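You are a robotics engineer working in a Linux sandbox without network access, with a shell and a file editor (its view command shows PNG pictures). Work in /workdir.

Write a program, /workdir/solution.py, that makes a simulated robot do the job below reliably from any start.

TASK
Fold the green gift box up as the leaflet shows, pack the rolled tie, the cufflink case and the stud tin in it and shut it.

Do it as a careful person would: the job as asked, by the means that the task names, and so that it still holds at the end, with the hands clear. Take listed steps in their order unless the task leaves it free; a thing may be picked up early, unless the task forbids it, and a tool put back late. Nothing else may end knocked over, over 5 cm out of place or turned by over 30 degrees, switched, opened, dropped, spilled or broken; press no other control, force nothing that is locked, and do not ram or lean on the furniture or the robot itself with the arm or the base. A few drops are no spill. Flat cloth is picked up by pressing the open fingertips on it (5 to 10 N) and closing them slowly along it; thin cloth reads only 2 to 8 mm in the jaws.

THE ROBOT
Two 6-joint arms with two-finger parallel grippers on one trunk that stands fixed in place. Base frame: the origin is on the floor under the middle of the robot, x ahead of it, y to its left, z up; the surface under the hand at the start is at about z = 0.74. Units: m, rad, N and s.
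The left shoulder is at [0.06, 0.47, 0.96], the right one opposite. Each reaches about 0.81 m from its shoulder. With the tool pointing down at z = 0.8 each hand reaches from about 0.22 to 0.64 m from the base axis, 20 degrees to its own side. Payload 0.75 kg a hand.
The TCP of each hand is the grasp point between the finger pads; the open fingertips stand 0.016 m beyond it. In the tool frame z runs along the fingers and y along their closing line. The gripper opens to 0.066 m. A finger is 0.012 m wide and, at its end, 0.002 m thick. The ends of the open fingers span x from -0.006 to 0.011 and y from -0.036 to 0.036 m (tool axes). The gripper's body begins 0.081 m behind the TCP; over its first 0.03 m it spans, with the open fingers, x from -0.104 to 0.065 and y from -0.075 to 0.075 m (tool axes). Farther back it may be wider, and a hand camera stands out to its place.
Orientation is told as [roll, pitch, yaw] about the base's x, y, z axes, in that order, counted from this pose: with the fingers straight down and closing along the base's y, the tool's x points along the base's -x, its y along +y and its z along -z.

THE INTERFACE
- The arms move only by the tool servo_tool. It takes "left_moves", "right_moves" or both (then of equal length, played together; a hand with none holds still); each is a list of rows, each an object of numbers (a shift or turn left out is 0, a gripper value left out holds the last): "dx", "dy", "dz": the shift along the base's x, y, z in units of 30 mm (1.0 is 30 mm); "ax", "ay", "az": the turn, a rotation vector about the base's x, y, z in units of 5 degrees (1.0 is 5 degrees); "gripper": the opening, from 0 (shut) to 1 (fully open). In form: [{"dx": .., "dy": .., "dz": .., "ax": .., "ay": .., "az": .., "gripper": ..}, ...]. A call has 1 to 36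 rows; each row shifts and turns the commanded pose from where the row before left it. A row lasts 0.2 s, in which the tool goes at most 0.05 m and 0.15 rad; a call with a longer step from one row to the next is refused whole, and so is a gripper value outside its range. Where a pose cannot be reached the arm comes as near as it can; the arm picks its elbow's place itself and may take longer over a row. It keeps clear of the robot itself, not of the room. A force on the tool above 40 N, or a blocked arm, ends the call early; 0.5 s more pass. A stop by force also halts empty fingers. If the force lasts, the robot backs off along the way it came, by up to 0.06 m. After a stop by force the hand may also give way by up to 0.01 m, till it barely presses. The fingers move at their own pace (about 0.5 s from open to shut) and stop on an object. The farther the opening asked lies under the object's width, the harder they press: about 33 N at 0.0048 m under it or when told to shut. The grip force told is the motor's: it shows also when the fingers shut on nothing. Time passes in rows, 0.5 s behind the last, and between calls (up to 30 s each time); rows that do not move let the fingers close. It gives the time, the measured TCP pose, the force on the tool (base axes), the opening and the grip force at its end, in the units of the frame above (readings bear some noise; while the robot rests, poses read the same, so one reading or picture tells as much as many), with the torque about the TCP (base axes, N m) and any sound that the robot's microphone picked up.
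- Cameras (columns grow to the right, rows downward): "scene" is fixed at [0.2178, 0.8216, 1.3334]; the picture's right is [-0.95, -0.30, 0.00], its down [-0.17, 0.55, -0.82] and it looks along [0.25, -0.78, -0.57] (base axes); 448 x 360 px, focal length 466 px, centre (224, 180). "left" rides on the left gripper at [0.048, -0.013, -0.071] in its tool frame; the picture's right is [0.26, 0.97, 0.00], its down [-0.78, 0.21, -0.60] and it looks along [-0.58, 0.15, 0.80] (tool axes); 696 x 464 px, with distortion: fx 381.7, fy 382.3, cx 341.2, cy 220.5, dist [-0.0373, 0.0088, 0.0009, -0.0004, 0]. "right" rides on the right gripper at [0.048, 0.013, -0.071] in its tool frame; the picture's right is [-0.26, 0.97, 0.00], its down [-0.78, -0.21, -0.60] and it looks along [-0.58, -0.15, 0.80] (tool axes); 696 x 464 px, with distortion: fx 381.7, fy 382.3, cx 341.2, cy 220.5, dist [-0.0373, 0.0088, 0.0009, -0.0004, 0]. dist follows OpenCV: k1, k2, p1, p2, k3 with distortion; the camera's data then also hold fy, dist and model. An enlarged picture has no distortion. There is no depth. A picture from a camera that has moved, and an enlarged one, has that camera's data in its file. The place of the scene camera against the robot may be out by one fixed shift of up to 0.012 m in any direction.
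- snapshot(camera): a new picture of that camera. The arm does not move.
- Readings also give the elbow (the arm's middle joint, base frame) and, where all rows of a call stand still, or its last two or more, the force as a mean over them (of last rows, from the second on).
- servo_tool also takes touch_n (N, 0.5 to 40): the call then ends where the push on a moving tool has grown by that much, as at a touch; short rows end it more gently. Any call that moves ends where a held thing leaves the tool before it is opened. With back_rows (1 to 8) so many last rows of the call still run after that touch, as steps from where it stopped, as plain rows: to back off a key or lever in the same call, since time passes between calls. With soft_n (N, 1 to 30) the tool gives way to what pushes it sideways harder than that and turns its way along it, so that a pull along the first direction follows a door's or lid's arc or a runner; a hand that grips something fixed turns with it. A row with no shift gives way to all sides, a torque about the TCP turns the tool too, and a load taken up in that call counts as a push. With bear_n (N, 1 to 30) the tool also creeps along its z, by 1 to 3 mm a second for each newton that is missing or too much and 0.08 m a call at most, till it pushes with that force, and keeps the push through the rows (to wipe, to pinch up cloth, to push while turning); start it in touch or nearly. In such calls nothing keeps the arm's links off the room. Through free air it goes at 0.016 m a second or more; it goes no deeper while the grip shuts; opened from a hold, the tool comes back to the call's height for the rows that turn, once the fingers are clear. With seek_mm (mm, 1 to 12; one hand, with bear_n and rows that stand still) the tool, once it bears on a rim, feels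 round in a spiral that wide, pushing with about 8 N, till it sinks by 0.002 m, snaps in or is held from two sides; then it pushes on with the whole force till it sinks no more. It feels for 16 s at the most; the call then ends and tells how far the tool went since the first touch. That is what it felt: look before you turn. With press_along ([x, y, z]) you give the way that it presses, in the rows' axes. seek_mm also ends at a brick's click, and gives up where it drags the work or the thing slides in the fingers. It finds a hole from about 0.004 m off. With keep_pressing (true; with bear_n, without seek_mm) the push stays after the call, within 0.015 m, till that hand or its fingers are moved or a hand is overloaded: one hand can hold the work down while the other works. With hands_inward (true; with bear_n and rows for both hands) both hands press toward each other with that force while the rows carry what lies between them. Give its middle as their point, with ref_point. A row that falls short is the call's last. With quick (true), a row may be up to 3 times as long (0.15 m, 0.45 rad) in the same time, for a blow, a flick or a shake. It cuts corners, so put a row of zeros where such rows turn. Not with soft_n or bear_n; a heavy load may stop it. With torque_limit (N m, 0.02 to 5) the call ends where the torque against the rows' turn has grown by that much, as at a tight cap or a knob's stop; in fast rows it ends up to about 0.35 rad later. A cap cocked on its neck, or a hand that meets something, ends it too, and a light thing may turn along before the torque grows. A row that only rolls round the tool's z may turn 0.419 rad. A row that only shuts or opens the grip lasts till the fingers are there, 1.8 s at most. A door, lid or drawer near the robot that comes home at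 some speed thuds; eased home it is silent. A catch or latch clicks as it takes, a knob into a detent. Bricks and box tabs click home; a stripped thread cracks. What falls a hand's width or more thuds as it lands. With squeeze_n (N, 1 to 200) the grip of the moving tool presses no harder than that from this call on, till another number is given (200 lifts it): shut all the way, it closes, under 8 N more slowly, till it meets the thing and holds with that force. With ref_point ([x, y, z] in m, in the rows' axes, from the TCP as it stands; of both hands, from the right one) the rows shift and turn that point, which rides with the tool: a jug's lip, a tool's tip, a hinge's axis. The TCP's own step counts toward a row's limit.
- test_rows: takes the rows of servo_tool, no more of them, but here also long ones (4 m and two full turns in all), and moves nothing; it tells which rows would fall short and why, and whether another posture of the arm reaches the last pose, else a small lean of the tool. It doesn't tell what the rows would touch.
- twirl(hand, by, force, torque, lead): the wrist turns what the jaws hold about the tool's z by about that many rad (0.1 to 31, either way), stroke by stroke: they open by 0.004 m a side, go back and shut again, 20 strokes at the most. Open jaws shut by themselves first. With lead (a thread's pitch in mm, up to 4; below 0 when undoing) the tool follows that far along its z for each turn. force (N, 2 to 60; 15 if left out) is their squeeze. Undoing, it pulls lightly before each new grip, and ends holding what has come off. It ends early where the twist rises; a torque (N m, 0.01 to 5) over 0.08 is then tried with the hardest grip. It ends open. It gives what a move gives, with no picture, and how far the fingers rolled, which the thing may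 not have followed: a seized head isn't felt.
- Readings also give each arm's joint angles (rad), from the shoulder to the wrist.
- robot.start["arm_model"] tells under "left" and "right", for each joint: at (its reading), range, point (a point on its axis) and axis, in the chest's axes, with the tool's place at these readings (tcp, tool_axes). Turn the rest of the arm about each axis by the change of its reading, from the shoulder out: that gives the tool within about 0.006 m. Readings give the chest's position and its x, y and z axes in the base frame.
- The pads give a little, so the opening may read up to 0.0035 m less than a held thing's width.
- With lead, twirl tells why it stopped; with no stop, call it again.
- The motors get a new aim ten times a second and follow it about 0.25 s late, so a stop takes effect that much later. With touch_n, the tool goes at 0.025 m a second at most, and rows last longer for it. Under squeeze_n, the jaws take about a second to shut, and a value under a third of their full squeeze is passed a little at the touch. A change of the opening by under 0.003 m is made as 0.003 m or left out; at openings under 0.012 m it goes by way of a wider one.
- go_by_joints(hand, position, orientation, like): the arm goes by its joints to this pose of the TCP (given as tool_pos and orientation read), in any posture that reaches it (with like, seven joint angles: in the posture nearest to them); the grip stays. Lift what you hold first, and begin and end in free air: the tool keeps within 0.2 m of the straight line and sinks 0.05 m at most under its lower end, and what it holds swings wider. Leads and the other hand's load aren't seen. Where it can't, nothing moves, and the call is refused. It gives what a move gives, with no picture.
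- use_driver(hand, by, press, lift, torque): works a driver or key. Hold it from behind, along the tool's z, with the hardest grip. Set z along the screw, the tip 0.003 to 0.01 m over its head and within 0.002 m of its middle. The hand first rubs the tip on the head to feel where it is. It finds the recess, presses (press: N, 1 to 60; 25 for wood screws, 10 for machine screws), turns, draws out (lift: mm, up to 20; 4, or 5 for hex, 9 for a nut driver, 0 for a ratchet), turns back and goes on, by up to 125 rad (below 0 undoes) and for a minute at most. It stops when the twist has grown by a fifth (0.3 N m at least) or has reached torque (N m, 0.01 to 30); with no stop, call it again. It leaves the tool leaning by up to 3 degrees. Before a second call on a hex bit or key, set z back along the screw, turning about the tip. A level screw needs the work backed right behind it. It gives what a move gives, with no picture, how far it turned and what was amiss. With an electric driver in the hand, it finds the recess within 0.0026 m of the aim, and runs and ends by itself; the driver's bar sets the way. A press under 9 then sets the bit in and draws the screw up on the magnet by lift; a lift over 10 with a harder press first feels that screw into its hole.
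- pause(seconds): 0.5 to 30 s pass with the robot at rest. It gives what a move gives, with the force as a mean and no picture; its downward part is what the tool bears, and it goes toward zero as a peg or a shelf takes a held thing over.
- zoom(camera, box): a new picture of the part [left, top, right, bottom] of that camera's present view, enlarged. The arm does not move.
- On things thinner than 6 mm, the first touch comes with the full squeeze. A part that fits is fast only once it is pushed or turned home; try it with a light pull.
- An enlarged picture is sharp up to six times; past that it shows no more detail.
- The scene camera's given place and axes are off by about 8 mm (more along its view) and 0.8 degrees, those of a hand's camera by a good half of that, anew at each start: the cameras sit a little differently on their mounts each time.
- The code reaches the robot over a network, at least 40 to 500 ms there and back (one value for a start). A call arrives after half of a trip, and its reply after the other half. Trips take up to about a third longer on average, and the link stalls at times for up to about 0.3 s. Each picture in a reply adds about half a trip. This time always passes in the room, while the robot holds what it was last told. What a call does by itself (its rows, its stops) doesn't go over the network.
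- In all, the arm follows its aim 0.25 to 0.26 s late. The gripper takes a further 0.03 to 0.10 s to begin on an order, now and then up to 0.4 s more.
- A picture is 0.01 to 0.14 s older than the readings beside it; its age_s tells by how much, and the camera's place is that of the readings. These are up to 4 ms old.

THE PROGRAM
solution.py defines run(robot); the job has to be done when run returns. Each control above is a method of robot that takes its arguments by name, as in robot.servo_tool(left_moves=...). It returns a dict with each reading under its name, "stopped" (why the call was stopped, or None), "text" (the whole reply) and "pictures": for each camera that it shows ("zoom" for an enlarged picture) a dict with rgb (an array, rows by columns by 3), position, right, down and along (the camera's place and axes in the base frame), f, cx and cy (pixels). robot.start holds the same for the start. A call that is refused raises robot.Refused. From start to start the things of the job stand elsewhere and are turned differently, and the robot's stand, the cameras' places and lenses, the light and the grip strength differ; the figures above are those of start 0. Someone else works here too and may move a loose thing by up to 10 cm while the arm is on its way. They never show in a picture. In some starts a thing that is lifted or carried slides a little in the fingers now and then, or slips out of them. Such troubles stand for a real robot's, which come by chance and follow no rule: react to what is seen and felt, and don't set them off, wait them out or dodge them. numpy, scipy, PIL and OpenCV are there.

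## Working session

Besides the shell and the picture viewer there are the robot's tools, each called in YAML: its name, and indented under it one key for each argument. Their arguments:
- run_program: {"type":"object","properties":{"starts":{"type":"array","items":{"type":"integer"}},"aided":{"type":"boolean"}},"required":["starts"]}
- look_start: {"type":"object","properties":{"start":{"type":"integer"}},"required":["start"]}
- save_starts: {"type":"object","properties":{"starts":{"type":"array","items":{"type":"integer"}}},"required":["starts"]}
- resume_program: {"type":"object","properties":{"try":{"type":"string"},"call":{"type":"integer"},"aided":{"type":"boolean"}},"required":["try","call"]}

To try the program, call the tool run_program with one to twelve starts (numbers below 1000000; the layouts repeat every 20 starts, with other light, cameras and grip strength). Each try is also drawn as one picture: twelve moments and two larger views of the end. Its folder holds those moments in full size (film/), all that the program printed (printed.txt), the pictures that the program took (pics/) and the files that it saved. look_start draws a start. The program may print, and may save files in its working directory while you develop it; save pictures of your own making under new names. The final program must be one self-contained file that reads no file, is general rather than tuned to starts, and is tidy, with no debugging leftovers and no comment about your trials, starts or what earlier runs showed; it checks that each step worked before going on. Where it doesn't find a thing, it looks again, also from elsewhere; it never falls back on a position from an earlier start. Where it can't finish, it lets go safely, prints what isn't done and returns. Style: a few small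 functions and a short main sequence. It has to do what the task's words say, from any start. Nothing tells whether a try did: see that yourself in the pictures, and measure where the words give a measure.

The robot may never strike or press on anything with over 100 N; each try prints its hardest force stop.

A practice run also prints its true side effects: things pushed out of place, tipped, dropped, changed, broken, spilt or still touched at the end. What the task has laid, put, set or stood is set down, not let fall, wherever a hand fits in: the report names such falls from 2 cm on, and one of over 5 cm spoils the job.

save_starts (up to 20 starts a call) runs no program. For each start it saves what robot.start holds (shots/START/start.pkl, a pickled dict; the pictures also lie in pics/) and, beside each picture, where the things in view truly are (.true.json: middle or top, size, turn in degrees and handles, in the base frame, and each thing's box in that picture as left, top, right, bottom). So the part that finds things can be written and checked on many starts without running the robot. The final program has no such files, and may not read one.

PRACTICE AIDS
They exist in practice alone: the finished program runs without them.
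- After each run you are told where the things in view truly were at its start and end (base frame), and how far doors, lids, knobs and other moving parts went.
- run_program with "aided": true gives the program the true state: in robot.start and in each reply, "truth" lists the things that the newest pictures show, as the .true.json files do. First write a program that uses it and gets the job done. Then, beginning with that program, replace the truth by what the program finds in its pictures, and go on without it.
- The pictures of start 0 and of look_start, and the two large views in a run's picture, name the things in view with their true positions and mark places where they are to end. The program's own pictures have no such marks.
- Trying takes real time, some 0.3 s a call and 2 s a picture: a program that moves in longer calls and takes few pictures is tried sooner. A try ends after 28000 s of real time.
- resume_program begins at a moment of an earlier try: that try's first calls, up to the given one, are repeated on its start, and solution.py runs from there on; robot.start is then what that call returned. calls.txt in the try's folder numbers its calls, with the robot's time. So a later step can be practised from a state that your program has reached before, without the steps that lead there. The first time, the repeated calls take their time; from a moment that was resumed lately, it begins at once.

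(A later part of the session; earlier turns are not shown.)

View /workdir/runs/002_start0/pics/007_left.png

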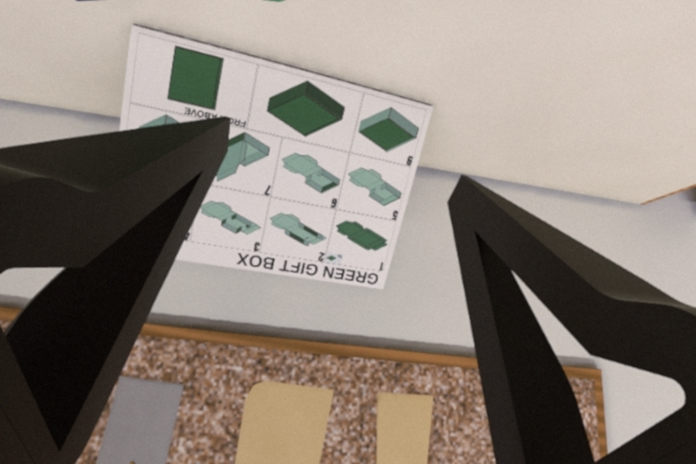

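View /workdir/runs/002_start0/pics/002_zoom.png

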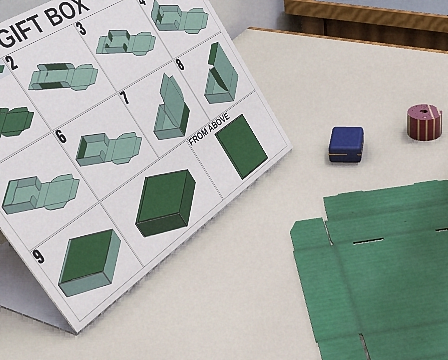

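View /workdir/runs/002_start0/film.png

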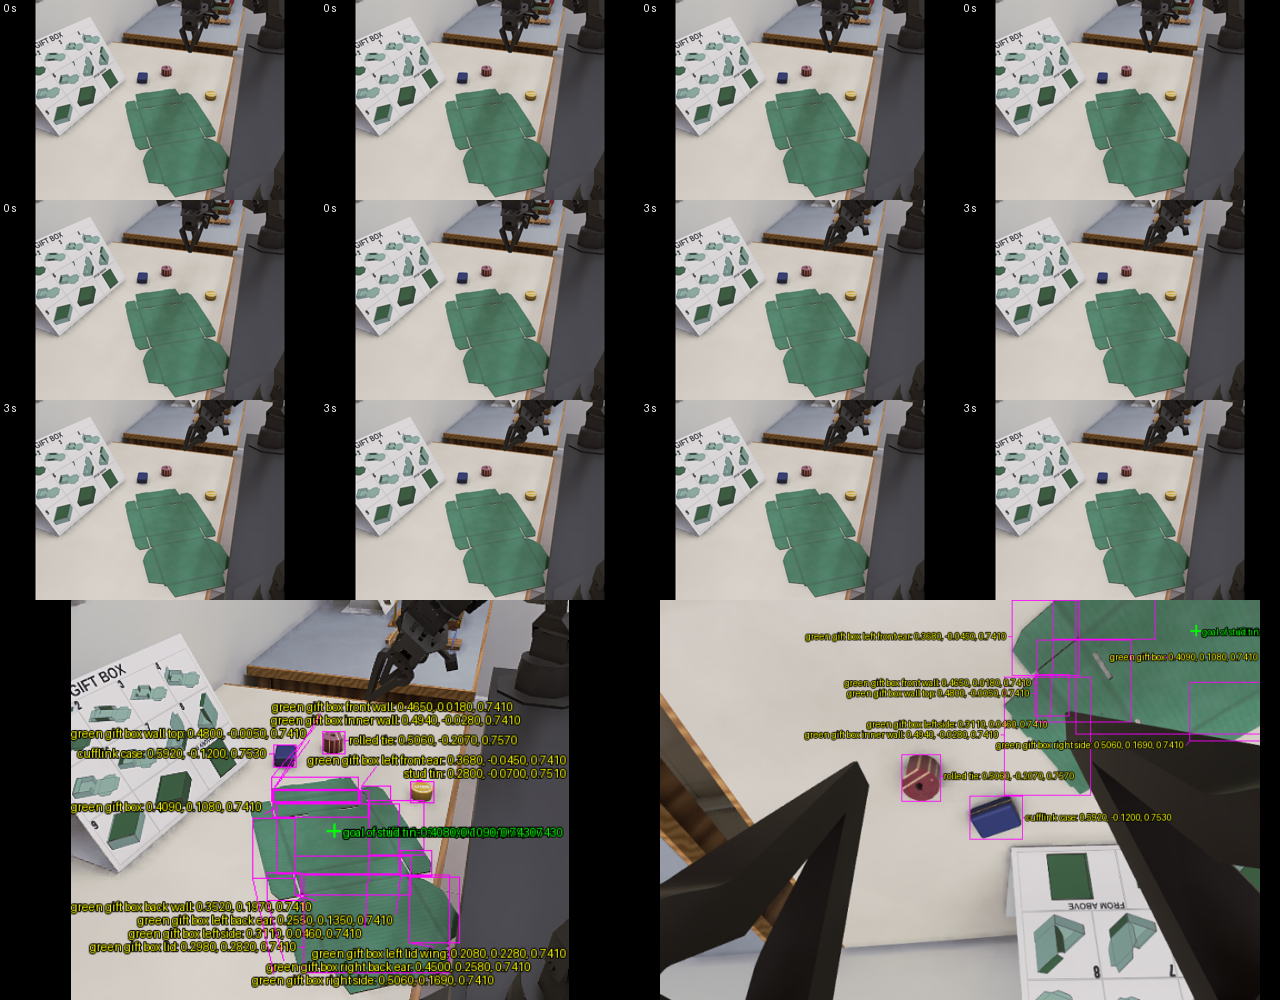

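```bash
cd /workdir; cat > solution.py <<'EOF'
import numpy as np, pickle
from PIL import Image
def run(robot):
    r = robot.servo_tool(left_moves=[dict(ay=-1.0,dy=0.1,dz=0.3,dx=0.3)]*12)
    r = robot.snapshot(camera='left')
    r = robot.zoom(camera='left', box=[180,0,560,253])
    r = robot.servo_tool(left_moves=[dict(ay=-1.0,dz=-0.2)]*2)
    r = robot.snapshot(camera='left')
    for y in (0,60,120):
        for x in (150,240,330):
            r = robot.zoom(camera='left', box=[x,y,x+135,y+90])
EOF
```

```text
(no output)
```

run_program:
  starts: [0]

```text
start 0: the program ran to its end; ended at 6 s after 14 calls; force stops 0; side effects: none; picture: runs/003_start0/film.png
truly, at the start (base frame, m): green gift box middle [0.409, 0.108, 0.741], turned 32.0 degrees; rolled tie middle [0.506, -0.207, 0.757], turned 26.0 degrees; green gift box inside top [0.408, 0.109, 0.743], turned 32.0 degrees; cufflink case middle [0.592, -0.12, 0.753], turned 106.0 degrees; stud tin middle [0.28, -0.07, 0.751], turned -163.0 degrees; green gift box left side middle [0.311, 0.046, 0.741], turned to 0.0 degrees (shut 90.0, open 0.0); green gift box left front ear middle [0.368, -0.045, 0.741], turned to -0.0 degrees (shut 90.0, open 0.0); green gift box left back ear middle [0.255, 0.135, 0.741], turned to 0.0 degrees (shut 90.0, open 0.0); green gift box back wall middle [0.352, 0.197, 0.741], turned to -0.0 degrees (shut 90.0, open 0.0); green gift box front wall middle [0.465, 0.018, 0.741], turned to -0.0 degrees (shut 90.0, open 0.0); green gift box left lid wing middle [0.208, 0.228, 0.741], turned to 0.0 degrees (shut 90.0, open 0.0); green gift box lid middle [0.298, 0.282, 0.741], turned to -0.0 degrees (shut 90.0, open 0.0); green gift box inner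 wall middle [0.494, -0.028, 0.741], turned to -0.0 degrees (shut 90.0, open 0.0); green gift box right side middle [0.506, 0.169, 0.741], turned to 0.0 degrees (shut 90.0, open 0.0); green gift box wall top middle [0.48, -0.005, 0.741], turned to -0.0 degrees (shut 90.0, open 0.0); green gift box right back ear middle [0.45, 0.258, 0.741], turned to 0.0 degrees (shut 90.0, open 0.0)
truly, at the end (base frame, m): green gift box middle [0.409, 0.108, 0.741], turned 32.0 degrees; rolled tie middle [0.506, -0.207, 0.757], turned 26.0 degrees; green gift box inside top [0.408, 0.109, 0.743], turned 32.0 degrees; cufflink case middle [0.592, -0.12, 0.753], turned 106.0 degrees; stud tin middle [0.28, -0.07, 0.751], turned -163.0 degrees; green gift box left front ear middle [0.368, -0.045, 0.741], turned to -0.0 degrees (shut 90.0, open 0.0); green gift box left side middle [0.311, 0.046, 0.741], turned to 0.0 degrees (shut 90.0, open 0.0); green gift box inner wall middle [0.494, -0.028, 0.741], turned to -0.0 degrees (shut 90.0, open 0.0); green gift box wall top middle [0.48, -0.005, 0.741], turned to -0.0 degrees (shut 90.0, open 0.0); green gift box front wall middle [0.465, 0.018, 0.741], turned to -0.0 degrees (shut 90.0, open 0.0); green gift box right side middle [0.506, 0.169, 0.741], turned to 0.0 degrees (shut 90.0, open 0.0); green gift box left back ear middle [0.255, 0.135, 0.741], turned to 0.0 degrees (shut 90.0, open 0.0); green gift box back wall middle [0.352, 0.197, 0.741], turned to -0.0 degrees (shut 90.0, open 0.0); green gift box right back ear middle [0.45, 0.258, 0.741], turned to 0.0 degrees (shut 90.0, open 0.0); green gift box right front ear middle [0.564, 0.078, 0.741], turned to -0.0 degrees (shut 90.0, open 0.0); green gift box lid middle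 [0.298, 0.282, 0.741], turned to -0.0 degrees (shut 90.0, open 0.0)
truly, parts that move: green gift box left side turns from 90 (shut) to 0 (open) degrees: 0 at the start, 0 to 0 on the way, 0 at the end; green gift box left front ear turns from 90 (shut) to 0 (open) degrees: -0 at the start, -0 to -0 on the way, -0 at the end; green gift box left back ear turns from 90 (shut) to 0 (open) degrees: 0 at the start, 0 to 0 on the way, 0 at the end; green gift box back wall turns from 90 (shut) to 0 (open) degrees: -0 at the start, -0 to -0 on the way, -0 at the end; green gift box front wall turns from 90 (shut) to 0 (open) degrees: -0 at the start, -0 to -0 on the way, -0 at the end; green gift box left lid wing turns from 90 (shut) to 0 (open) degrees: 0 at the start, 0 to 0 on the way, 0 at the end; green gift box lid turns from 90 (shut) to 0 (open) degrees: -0 at the start, -0 to -0 on the way, -0 at the end; green gift box inner wall turns from 90 (shut) to 0 (open) degrees: -0 at the start, -0 to -0 on the way, -0 at the end
```

View /workdir/runs/003_start0/pics/003_zoom.png

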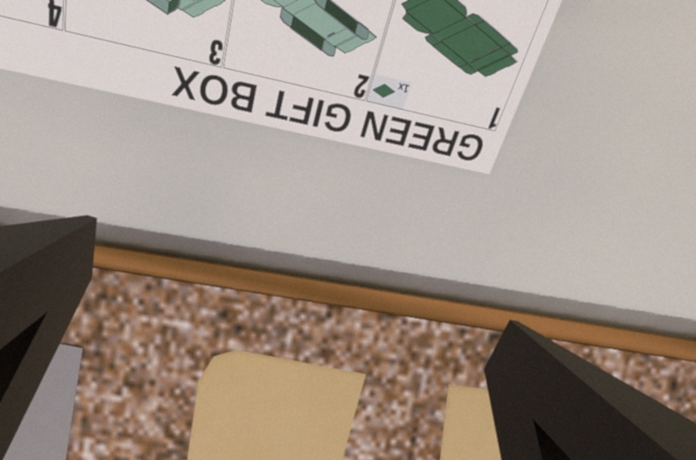

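View /workdir/runs/003_start0/pics/005_left.png

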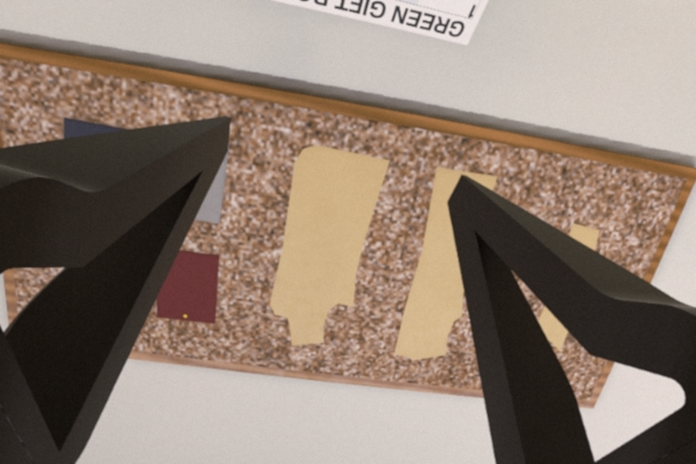

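```bash
cd /workdir; cat > solution.py <<'EOF'
import numpy as np, pickle
from PIL import Image
def run(robot):
    r = robot.servo_tool(left_moves=[dict(ay=-1.0,dy=0.2,dz=0.1)]*7)
    ims=[]
    def z(box):
        r = robot.zoom(camera='left', box=box)
        ims.append(r['pictures']['zoom']['rgb'][::-1,::-1])
    for box in ([310,200,415,270],[250,190,355,260],[325,150,430,220],[260,138,365,208],[335,95,440,165],[250,72,355,142]):
        z(box)
    r = robot.servo_tool(left_moves=[dict(az=-1.0,dy=-0.3)]*4)
    r = robot.snapshot(camera='left')
    for box in ([300,190,405,260],[240,190,345,260],[300,125,405,195],[240,125,345,195]):
        z(box)
    for i,im in enumerate(ims): Image.fromarray(np.ascontiguousarray(im)).save(f'panel{i}.png')
EOF
```

```text
(no output)
```

run_program:
  starts: [0]
  aided: true

```text
start 0: the program ran to its end; ended at 6 s after 13 calls; force stops 0; side effects: none; picture: runs/004_start0/film.png
truly, at the start (base frame, m): green gift box middle [0.409, 0.108, 0.741], turned 32.0 degrees; rolled tie middle [0.506, -0.207, 0.757], turned 26.0 degrees; green gift box inside top [0.408, 0.109, 0.743], turned 32.0 degrees; cufflink case middle [0.592, -0.12, 0.753], turned 106.0 degrees; stud tin middle [0.28, -0.07, 0.751], turned -163.0 degrees; green gift box left side middle [0.311, 0.046, 0.741], turned to 0.0 degrees (shut 90.0, open 0.0); green gift box left front ear middle [0.368, -0.045, 0.741], turned to -0.0 degrees (shut 90.0, open 0.0); green gift box left back ear middle [0.255, 0.135, 0.741], turned to 0.0 degrees (shut 90.0, open 0.0); green gift box back wall middle [0.352, 0.197, 0.741], turned to -0.0 degrees (shut 90.0, open 0.0); green gift box front wall middle [0.465, 0.018, 0.741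], turned to -0.0 degrees (shut 90.0, open 0.0); green gift box left lid wing middle [0.208, 0.228, 0.741], turned to 0.0 degrees (shut 90.0, open 0.0); green gift box lid middle [0.298, 0.282, 0.741], turned to -0.0 degrees (shut 90.0, open 0.0); green gift box inner wall middle [0.494, -0.028, 0.741], turned to -0.0 degrees (shut 90.0, open 0.0); green gift box right side middle [0.506, 0.169, 0.741], turned to 0.0 degrees (shut 90.0, open 0.0); green gift box wall top middle [0.48, -0.005, 0.741], turned to -0.0 degrees (shut 90.0, open 0.0); green gift box right back ear middle [0.45, 0.258, 0.741], turned to 0.0 degrees (shut 90.0, open 0.0)
truly, at the end (base frame, m): green gift box middle [0.409, 0.108, 0.741], turned 32.0 degrees; rolled tie middle [0.506, -0.207, 0.757], turned 26.0 degrees; green gift box inside top [0.408, 0.109, 0.743], turned 32.0 degrees; cufflink case middle [0.592, -0.12, 0.753], turned 106.0 degrees; stud tin middle [0.28, -0.07, 0.751], turned -163.0 degrees; green gift box left front ear middle [0.368, -0.045, 0.741], turned to -0.0 degrees (shut 90.0, open 0.0); green gift box left side middle [0.311, 0.046, 0.741], turned to 0.0 degrees (shut 90.0, open 0.0); green gift box left back ear middle [0.255, 0.135, 0.741], turned to 0.0 degrees (shut 90.0, open 0.0); green gift box back wall middle [0.352, 0.197, 0.741], turned to -0.0 degrees (shut 90.0, open 0.0); green gift box inner wall middle [0.494, -0.028, 0.741], turned to -0.0 degrees (shut 90.0, open 0.0); green gift box wall top middle [0.48, -0.005, 0.741], turned to -0.0 degrees (shut 90.0, open 0.0); green gift box front wall middle [0.465, 0.018, 0.741], turned to -0.0 degrees (shut 90.0, open 0.0); green gift box left lid wing middle [0.208, 0.228, 0.741], turned to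 0.0 degrees (shut 90.0, open 0.0); green gift box lid middle [0.298, 0.282, 0.741], turned to -0.0 degrees (shut 90.0, open 0.0); green gift box right side middle [0.506, 0.169, 0.741], turned to 0.0 degrees (shut 90.0, open 0.0); green gift box right back ear middle [0.45, 0.258, 0.741], turned to 0.0 degrees (shut 90.0, open 0.0)
truly, parts that move: green gift box left side turns from 90 (shut) to 0 (open) degrees: 0 at the start, 0 to 0 on the way, 0 at the end; green gift box left front ear turns from 90 (shut) to 0 (open) degrees: -0 at the start, -0 to -0 on the way, -0 at the end; green gift box left back ear turns from 90 (shut) to 0 (open) degrees: 0 at the start, 0 to 0 on the way, 0 at the end; green gift box back wall turns from 90 (shut) to 0 (open) degrees: -0 at the start, -0 to -0 on the way, -0 at the end; green gift box front wall turns from 90 (shut) to 0 (open) degrees: -0 at the start, -0 to -0 on the way, -0 at the end; green gift box left lid wing turns from 90 (shut) to 0 (open) degrees: 0 at the start, 0 to 0 on the way, 0 at the end; green gift box lid turns from 90 (shut) to 0 (open) degrees: -0 at the start, -0 to -0 on the way, -0 at the end; green gift box inner wall turns from 90 (shut) to 0 (open) degrees: -0 at the start, -0 to -0 on the way, -0 at the end
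```

```bash
cd /workdir; ls runs/004_start0; python3 -c "
from PIL import Image
W=Image.new('RGB',(696*2,464*3))
for i in range(6):
    W.paste(Image.open(f'runs/004_start0/panel{i}.png'),((i%2)*696,(i//2)*464))
W.save('/tmp/a.png')
W=Image.new('RGB',(696*2,464*2))
for i in range(4):
    W.paste(Image.open(f'runs/004_start0/panel{i+6}.png'),((i%2)*696,(i//2)*464))
W.save('/tmp/b.png')
"
```

```text
calls.txt
film
film.png
panel0.png
panel1.png
panel2.png
panel3.png
panel4.png
panel5.png
panel6.png
panel7.png
panel8.png
panel9.png
pics
printed.txt
solution.py
```

View /tmp/a.png

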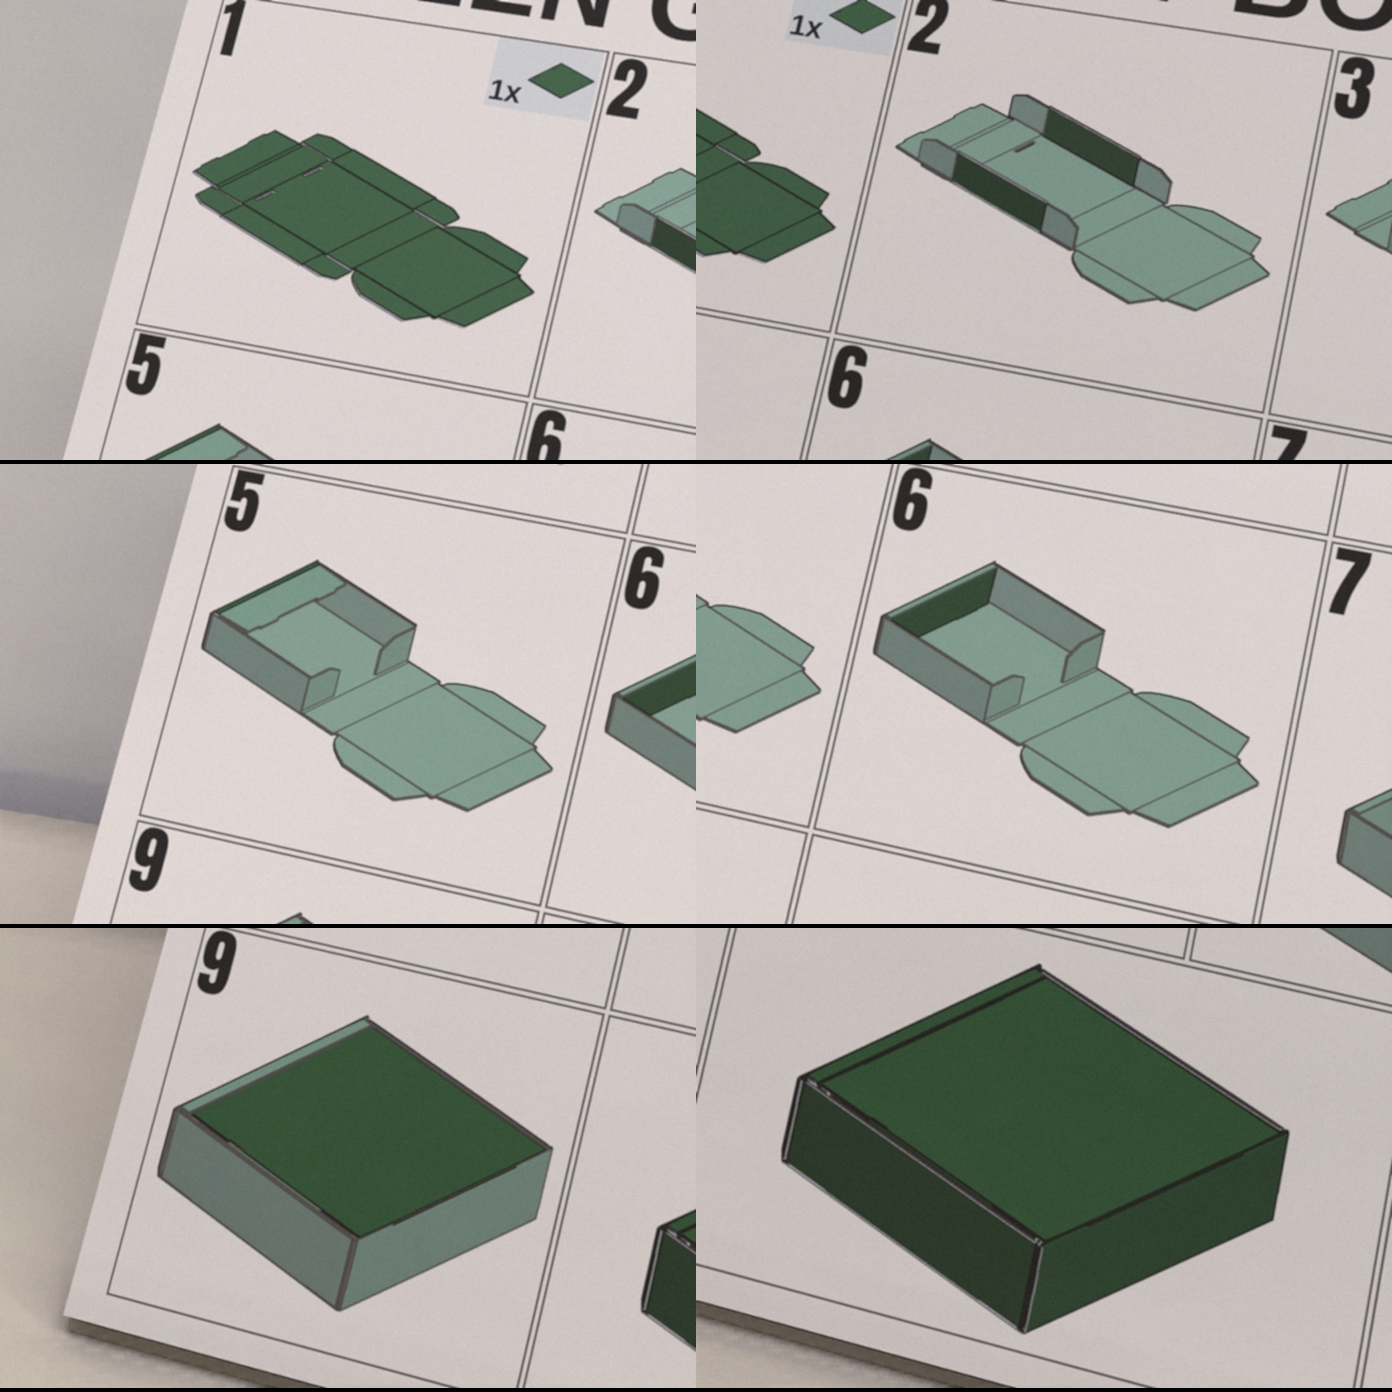

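View /tmp/b.png

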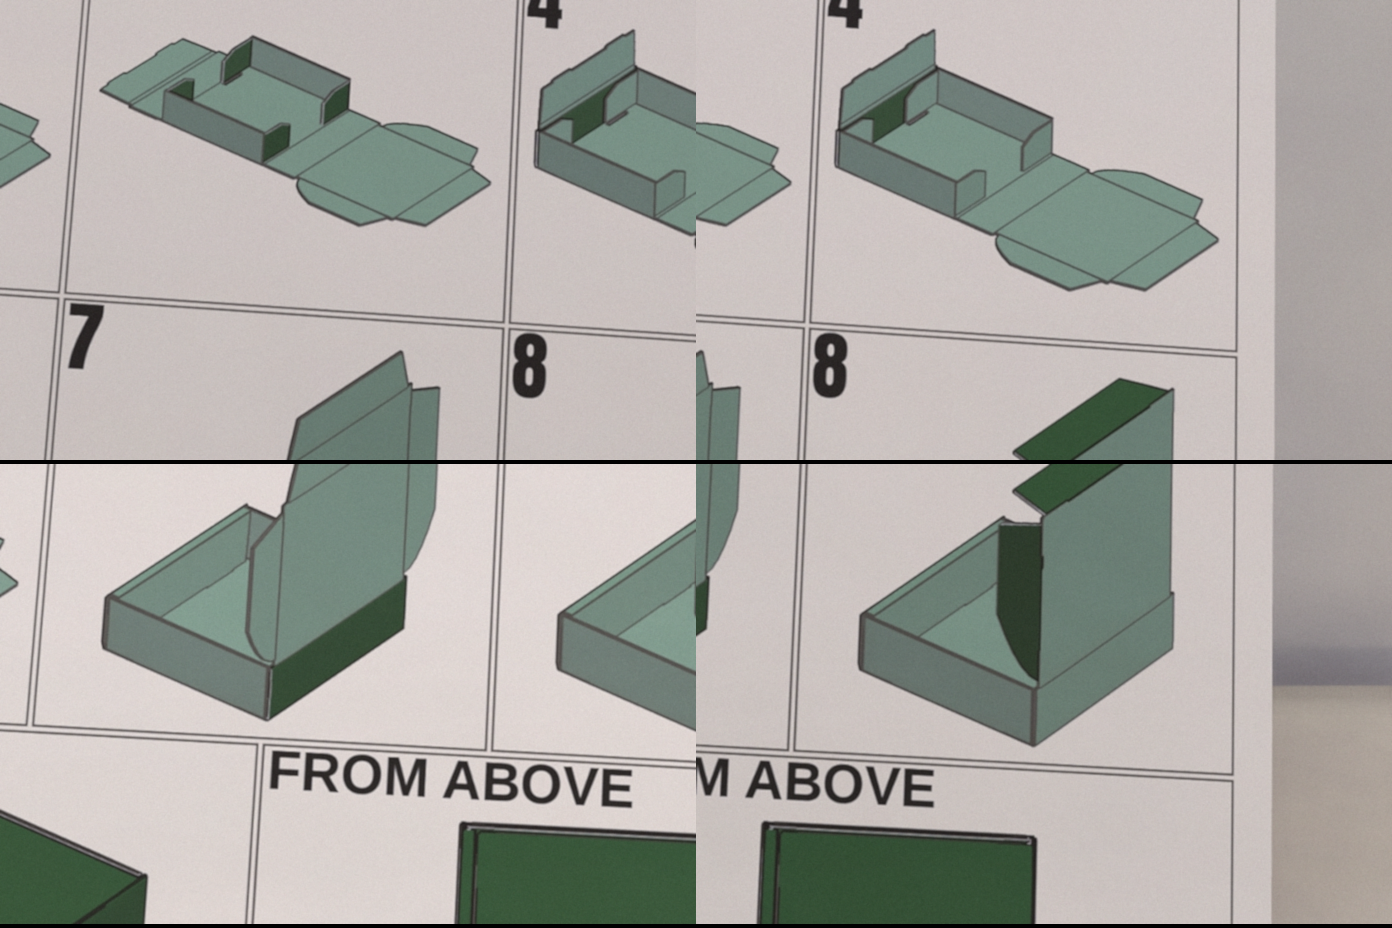

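```bash
cd /workdir; pip list 2>/dev/null | head -40; which gcc g++ cc; mkdir -p dev
cat > dev/lib0.py <<'EOF'
import numpy as np, pickle, cv2
from scipy.spatial.transform import Rotation as Rot
R0 = np.diag([-1.0, 1.0, -1.0])
def rpy(o): return Rot.from_euler('xyz', o).as_matrix() @ R0
def deg(r, p, y): return rpy(np.radians([r, p, y]))
LOG = []
class Arms:
    def __init__(s, robot):
        s.robot = robot; s.r = robot.start
        s.cmd = {h: s.pose(h) for h in ('left', 'right')}
    def pose(s, h): return np.array(s.r[h + '_tool_pos']), rpy(s.r[h + '_orientation'])
    def rows(s, h, p, R, n, grip=None):
        p0, Ra = s.cmd[h]
        d = (np.asarray(p) - p0) / n / 0.03; w = np.degrees(Rot.from_matrix(R @ Ra.T).as_rotvec()) / n / 5
        row = dict(dx=d[0], dy=d[1], dz=d[2], ax=w[0], ay=w[1], az=w[2])
        if grip is not None: row['gripper'] = grip
        s.cmd[h] = (np.array(p, float), R)
        return [{k: float(v) for k, v in row.items()}] * n
    def go(s, h, p, R=None, grip=None, step=0.03, tag='', **kw):
        R = s.cmd[h][1] if R is None else R
        n = int(max(1, np.ceil(np.linalg.norm(np.asarray(p) - s.cmd[h][0]) / step), np.ceil(Rot.from_matrix(R @ s.cmd[h][1].T).magnitude() / 0.12)))
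        s.r = s.robot.servo_tool(**{h + '_moves': s.rows(h, p, R, n, grip)}, **kw)
        s.show(h, tag)
    def show(s, h, tag=''):
        p, R = s.pose(h)
        print(tag, h, 't', s.r['time'], 'cmd', np.round(s.cmd[h][0], 4), 'err mm', np.round((p - s.cmd[h][0]) * 1000, 1), 'deg', np.round(np.degrees(Rot.from_matrix(R @ s.cmd[h][1].T).as_rotvec()), 1), 'F', s.r[h + '_wrist_force'], 'w', s.r[h+'_gripper_width'], s.r['stopped'] or '')
    def snap(s, cam, box=None):
        r = s.robot.snapshot(camera=cam) if box is None else s.robot.zoom(camera=cam, box=box)
        pic = r['pictures'][cam if box is None else 'zoom']
        LOG.append(dict(cam=cam, pic=pic, r={k: v for k, v in s.r.items() if k != 'pictures'}, truth=r.get('truth')))
        return r
def dump(): pickle.dump(LOG, open('log.pkl', 'wb'))
EOF
cat > dev/e1.py <<'EOF'
def run(robot):
    A = Arms(robot)
    A.go('right', [0.30, -0.25, 1.03])
    A.go('left', [0.30, 0.15, 1.05], deg(0, 30, 0))
    r=A.snap('left'); print(r.keys())
    A.go('left', [0.36, 0.08, 1.03], deg(0, 25, 32)); A.snap('left')
    A.go('left', [0.27, 0.27, 1.0], deg(0, 25, 32)); A.snap('left')
    A.go('left', [0.27, 0.27, 0.92], deg(0, 25, 32)); A.snap('left')
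    A.go('left', [0.37, 0.10, 0.92], deg(0, 25, 32)); A.snap('left')
    A.go('left', [0.44, 0.0, 0.92], deg(0, 10, 32)); A.snap('left')
    A.go('left', [0.38, 0.12, 0.82], deg(0, 0, 0), grip=0); A.snap('left')
    for i in range(3):
        A.go('left', [0.38, 0.12, 0.82])
    for z in (0.78,0.77,0.765,0.76,0.755,0.75,0.745,0.74,0.73,0.74,0.75,0.76,0.77,0.78):
        A.go('left', [0.38, 0.12, z])
        if z==0.745: A.snap('left'); A.snap('scene')
    print(A.r['text'])
    dump()
EOF
cat dev/lib0.py dev/e1.py > solution.py
```

```text
which: no gcc in (/usr/local/sbin:/usr/local/bin:/usr/sbin:/usr/bin:/sbin:/bin)
which: no g++ in (/usr/local/sbin:/usr/local/bin:/usr/sbin:/usr/bin:/sbin:/bin)
which: no cc in (/usr/local/sbin:/usr/local/bin:/usr/sbin:/usr/bin:/sbin:/bin)
```

run_program:
  starts: [0]
  aided: true

```text
start 0: the program ran to its end; ended at 30 s after 34 calls; force stops 1, the hardest at 52 N; side effects: none; picture: runs/005_start0/film.png
truly, at the start (base frame, m): green gift box middle [0.409, 0.108, 0.741], turned 32.0 degrees; rolled tie middle [0.506, -0.207, 0.757], turned 26.0 degrees; green gift box inside top [0.408, 0.109, 0.743], turned 32.0 degrees; cufflink case middle [0.592, -0.12, 0.753], turned 106.0 degrees; stud tin middle [0.28, -0.07, 0.751], turned -163.0 degrees; green gift box left side middle [0.311, 0.046, 0.741], turned to 0.0 degrees (shut 90.0, open 0.0); green gift box left front ear middle [0.368, -0.045, 0.741], turned to -0.0 degrees (shut 90.0, open 0.0); green gift box left back ear middle [0.255, 0.135, 0.741], turned to 0.0 degrees (shut 90.0, open 0.0); green gift box back wall middle [0.352, 0.197, 0.741], turned to -0.0 degrees (shut 90.0, open 0.0); green gift box front wall middle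 [0.465, 0.018, 0.741], turned to -0.0 degrees (shut 90.0, open 0.0); green gift box left lid wing middle [0.208, 0.228, 0.741], turned to 0.0 degrees (shut 90.0, open 0.0); green gift box lid middle [0.298, 0.282, 0.741], turned to -0.0 degrees (shut 90.0, open 0.0); green gift box inner wall middle [0.494, -0.028, 0.741], turned to -0.0 degrees (shut 90.0, open 0.0); green gift box right side middle [0.506, 0.169, 0.741], turned to 0.0 degrees (shut 90.0, open 0.0); green gift box wall top middle [0.48, -0.005, 0.741], turned to -0.0 degrees (shut 90.0, open 0.0); green gift box right back ear middle [0.45, 0.258, 0.741], turned to 0.0 degrees (shut 90.0, open 0.0)
truly, at the end (base frame, m): green gift box middle [0.412, 0.106, 0.742], turned 32.0 degrees; rolled tie middle [0.506, -0.207, 0.757], turned 26.0 degrees; green gift box inside top [0.411, 0.108, 0.743], turned 32.0 degrees; cufflink case middle [0.592, -0.12, 0.753], turned 106.0 degrees; stud tin middle [0.28, -0.07, 0.751], turned -163.0 degrees; green gift box back wall middle [0.355, 0.196, 0.742], turned to 0.1 degrees (shut 90.0, open 0.0); green gift box left back ear middle [0.258, 0.134, 0.742], turned to 0.4 degrees (shut 90.0, open 0.0); green gift box left side middle [0.314, 0.045, 0.742], turned to 0.0 degrees (shut 90.0, open 0.0); green gift box right back ear middle [0.454, 0.257, 0.742], turned to 0.1 degrees (shut 90.0, open 0.0); green gift box right side middle [0.51, 0.168, 0.742], turned to 0.0 degrees (shut 90.0, open 0.0); green gift box lid middle [0.302, 0.281, 0.742], turned to -0.1 degrees (shut 90.0, open 0.0); green gift box front wall middle [0.468, 0.017, 0.742], turned to 0.0 degrees (shut 90.0, open 0.0); green gift box left lid wing middle [0.211, 0.228, 0.742],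 turned to 0.0 degrees (shut 90.0, open 0.0); green gift box left front ear middle [0.371, -0.046, 0.742], turned to 0.0 degrees (shut 90.0, open 0.0); green gift box wall top middle [0.482, -0.007, 0.742], turned to 0.0 degrees (shut 90.0, open 0.0); green gift box right lid wing middle [0.39, 0.34, 0.742], turned to -0.0 degrees (shut 90.0, open 0.0)
truly, parts that move: green gift box left side turns from 90 (shut) to 0 (open) degrees: 0 at the start, 0 to 0 on the way, 0 at the end; green gift box left front ear turns from 90 (shut) to 0 (open) degrees: -0 at the start, -0 to -0 on the way, 0 at the end; green gift box left back ear turns from 90 (shut) to 0 (open) degrees: 0 at the start, 0 to 0.4 on the way, 0.4 at the end; green gift box back wall turns from 90 (shut) to 0 (open) degrees: -0 at the start, -0 to 0.1 on the way, 0.1 at the end; green gift box front wall turns from 90 (shut) to 0 (open) degrees: -0 at the start, -0 to -0 on the way, 0 at the end; green gift box left lid wing turns from 90 (shut) to 0 (open) degrees: 0 at the start, 0 to 0 on the way, 0 at the end; green gift box lid turns from 90 (shut) to 0 (open) degrees: -0 at the start, -0.1 to -0 on the way, -0.1 at the end; green gift box inner wall turns from 90 (shut) to 0 (open) degrees: -0 at the start, -0 to -0 on the way, -0 at the end
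.5 cmd [0.38 0.12 0.78] err mm [-16.9  20.5   7.1] deg [-0.5  2.4  0. ] F [0.8, -2.2, 3.3] w 0.0 
 left t 19.3 cmd [0.38 0.12 0.77] err mm [-16.7  20.8   7.1] deg [-0.5  2.3  0.1] F [1.0, -1.8, 4.0] w 0.0 
 left t 20.1 cmd [0.38  0.12  0.765] err mm [-17.5  21.5   6. ] deg [-0.3  2.5  0.1] F [-0.9, 0.9, 4.4] w 0.0 
 left t 20.9 cmd [0.38 0.12 0.76] err mm [-17.5  21.4   6. ] deg [-0.2  2.6  0. ] F [-2.4, 2.9, 3.6] w 0.0 
 left t 21.8 cmd [0.38  0.12  0.755] err mm [-17.   20.9   6.7] deg [-0.4  2.4  0. ] F [-2.3, -0.1, 4.2] w 0.0 
 left t 22.6 cmd [0.38 0.12 0.75] err mm [-16.8  20.9  10.4] deg [-0.4  2.4  0. ] F [-3.1, 2.6, 12.8] w 0.0 
 left t 23.4 cmd [0.38  0.12  0.745] err mm [-16.5  20.6  15.4] deg [-0.6  2.3  0. ] F [-3.7, 3.3, 21.1] w 0.0 
 left t 24.5 cmd [0.38 0.12 0.74] err mm [-15.4  19.9  20.3] deg [-0.9  2.1 -0.1] F [-6.5, 5.4, 27.5] w 0.0 
 left t 25.6 cmd [0.38 0.12 0.73] err mm [-14.1  17.1  30.6] deg [-1.5  1.7 -0.1] F [-1.5, 0.6, 0.0] w 0.0 stopped in row 1 (left hand): the force on the tool passed its limit at 52 N (the readings are from after the stop); the commanded pose is now the measured one
 left t 26.4 cmd [0.38 0.12 0.74] err mm [-17.5  20.5  20.7] deg [-0.5  2.6 -0.3] F [1.7, -1.9, -5.1] w 0.0 
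 left t 27.2 cmd [0.38 0.12 0.75] err mm [-18.3  21.9  17.3] deg [-0.2  2.9 -0.3] F [0.2, -1.5, -6.5] w 0.0 
 left t 28.0 cmd [0.38 0.12 0.76] err mm [-18.4  21.9  17.2] deg [-0.2  2.8 -0.4] F [1.7, -2.9, -6.3] w 0.0 
 left t 28.8 cmd [0.38 0.12 0.77] err mm [-18.7  22.2  17.1] deg [-0.1  3.  -0.3] F [-0.5, 0.0, -6.6] w 0.0 
 left t 29.6 cmd [0.38 0.12 0.78] err mm [-17.7  21.4  16.7] deg [-0.1  3.  -0.2] F [0.3, 0.7, -6.8] w 0.0 
time: 29.6
left_tool_pos: [0.3623, 0.1414, 0.7967]
left_orientation: [-0.002, 0.053, -0.003]
left_wrist_force: [0.3, 0.7, -6.8]
left_torque: [-0.23, -0.18, 0.01]
left_gripper_width: 0.0
left_grip_force: 0.1
left_joint angles: [0.81, 0.583, 0.0, 1.639, 0.047, 0.956, 0.778]
left_elbow: [0.2081, 0.3152, 1.1781]
right_tool_pos: [0.3004, -0.249, 1.0289]
right_orientation: [-0.016, 0.014, -0.002]
right_wrist_force: [0.5, 0.8, 0.1]
right_torque: [-0.13, 0.14, -0.04]
right_gripper_width: 0.0659
right_grip_force: 0.1
right_joint angles: [0.745, -0.087, 0.0, 1.777, -0.002, 1.475, 0.745]
right_elbow: [0.0841, -0.448, 1.264]
left joints allow a turn about the tool's z of: [3.84, -2.269]
chest position: [0.0001, -0.0, 0.96]
chest axes: [[1.0, 0.0, 0.0], [0.0, 1.0, 0.0], [0.0, 0.0, 1.0]]
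stops so far: 1, the hardest at 52 N
```

```bash
cd /workdir; head -18 runs/005_start0/printed.txt; cat > dev/mont.py <<'EOF'
import sys, pickle, numpy as np
from PIL import Image, ImageDraw
def montage(ims, cols, out, scale=1.0, labels=None):
    ims=[Image.fromarray(np.ascontiguousarray(i)) if isinstance(i,np.ndarray) else i for i in ims]
    ims=[i.resize((int(i.width*scale),int(i.height*scale)),Image.LANCZOS) for i in ims] if scale!=1 else ims
    w=max(i.width for i in ims); h=max(i.height for i in ims)
    W=Image.new('RGB',(w*cols,h*((len(ims)+cols-1)//cols)))
    for k,i in enumerate(ims):
        W.paste(i,((k%cols)*w,(k//cols)*h))
        ImageDraw.Draw(W).text(((k%cols)*w+3,(k//cols)*h+3),str(labels[k] if labels else k),fill=(255,255,0),stroke_width=1,stroke_fill=(0,0,0))
    W.save(out)
if __name__=='__main__':
    L=pickle.load(open(sys.argv[1]+'/log.pkl','rb'))
    cols=int(sys.argv[2]); sc=float(sys.argv[3])
    idx=[int(a) for a in sys.argv[4:]] or list(range(len(L)))
    montage([L[i]['pic']['rgb'] for i in idx],cols,'/tmp/a.png',sc,[f"{i} {L[i].get('tag','')}" for i in idx])
EOF
python3 dev/mont.py runs/005_start0 3 0.8
```

```text
 right t 1.6 cmd [ 0.3  -0.25  1.03] err mm [ 1.4  4.  -1.1] deg [-0.6  0.6  0.1] F [7.5, 8.0, 4.0] w 0.0659 
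 left t 3.2 cmd [0.3  0.15 1.05] err mm [ 1.6 -0.9  7.6] deg [-0.5 -1.4  0.8] F [-0.7, -2.4, 3.3] w 0.0659 
dict_keys(['stopped', 'text', 'taken', 'truth', 'pictures'])
 left t 5.0 cmd [0.36 0.08 1.03] err mm [-1.4  3.8  3.1] deg [ 0.4 -0.4 -0.1] F [-10.7, 10.7, -4.7] w 0.0659 
 left t 7.4 cmd [0.27 0.27 1.  ] err mm [ 3.  -1.6 -0.4] deg [0.4 0.5 0.4] F [8.9, -4.7, 1.6] w 0.0659 
 left t 8.8 cmd [0.27 0.27 0.92] err mm [ 0.4  0.8 10.2] deg [-0.2 -1.1  0.6] F [1.2, 0.6, 3.4] w 0.0659 
 left t 10.9 cmd [0.37 0.1  0.92] err mm [0.2 4.2 2.8] deg [ 0.1 -0.6  0.5] F [-9.5, 9.0, -1.3] w 0.0659 
 left t 12.8 cmd [0.44 0.   0.92] err mm [-13.4  21.9  -0.4] deg [-1.4  2.   0.3] F [-5.4, 4.7, 1.0] w 0.0659 
 left t 14.9 cmd [0.38 0.12 0.82] err mm [-20.7  22.7 -11.8] deg [1.1 4.2 0.2] F [7.8, -9.4, -4.1] w 0.0 
 left t 15.8 cmd [0.38 0.12 0.82] err mm [-21.2  23.8 -11.9] deg [1.1 4.1 0.3] F [8.1, -8.6, -4.1] w 0.0 
 left t 16.7 cmd [0.38 0.12 0.82] err mm [-21.2  23.9 -11.8] deg [1.1 4.1 0.3] F [7.5, -9.1, -4.4] w 0.0 
 left t 17.5 cmd [0.38 0.12 0.82] err mm [-21.2  23.9 -11.7] deg [1.1 4.  0.3] F [7.3, -9.0, -4.5] w 0.0 
 left t 18.5 cmd [0.38 0.12 0.78] err mm [-16.9  20.5   7.1] deg [-0.5  2.4  0. ] F [0.8, -2.2, 3.3] w 0.0 
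 left t 19.3 cmd [0.38 0.12 0.77] err mm [-16.7  20.8   7.1] deg [-0.5  2.3  0.1] F [1.0, -1.8, 4.0] w 0.0 
 left t 20.1 cmd [0.38  0.12  0.765] err mm [-17.5  21.5   6. ] deg [-0.3  2.5  0.1] F [-0.9, 0.9, 4.4] w 0.0 
 left t 20.9 cmd [0.38 0.12 0.76] err mm [-17.5  21.4   6. ] deg [-0.2  2.6  0. ] F [-2.4, 2.9, 3.6] w 0.0 
 left t 21.8 cmd [0.38  0.12  0.755] err mm [-17.   20.9   6.7] deg [-0.4  2.4  0. ] F [-2.3, -0.1, 4.2] w 0.0 
 left t 22.6 cmd [0.38 0.12 0.75] err mm [-16.8  20.9  10.4] deg [-0.4  2.4  0. ] F [-3.1, 2.6, 12.8] w 0.0 
```

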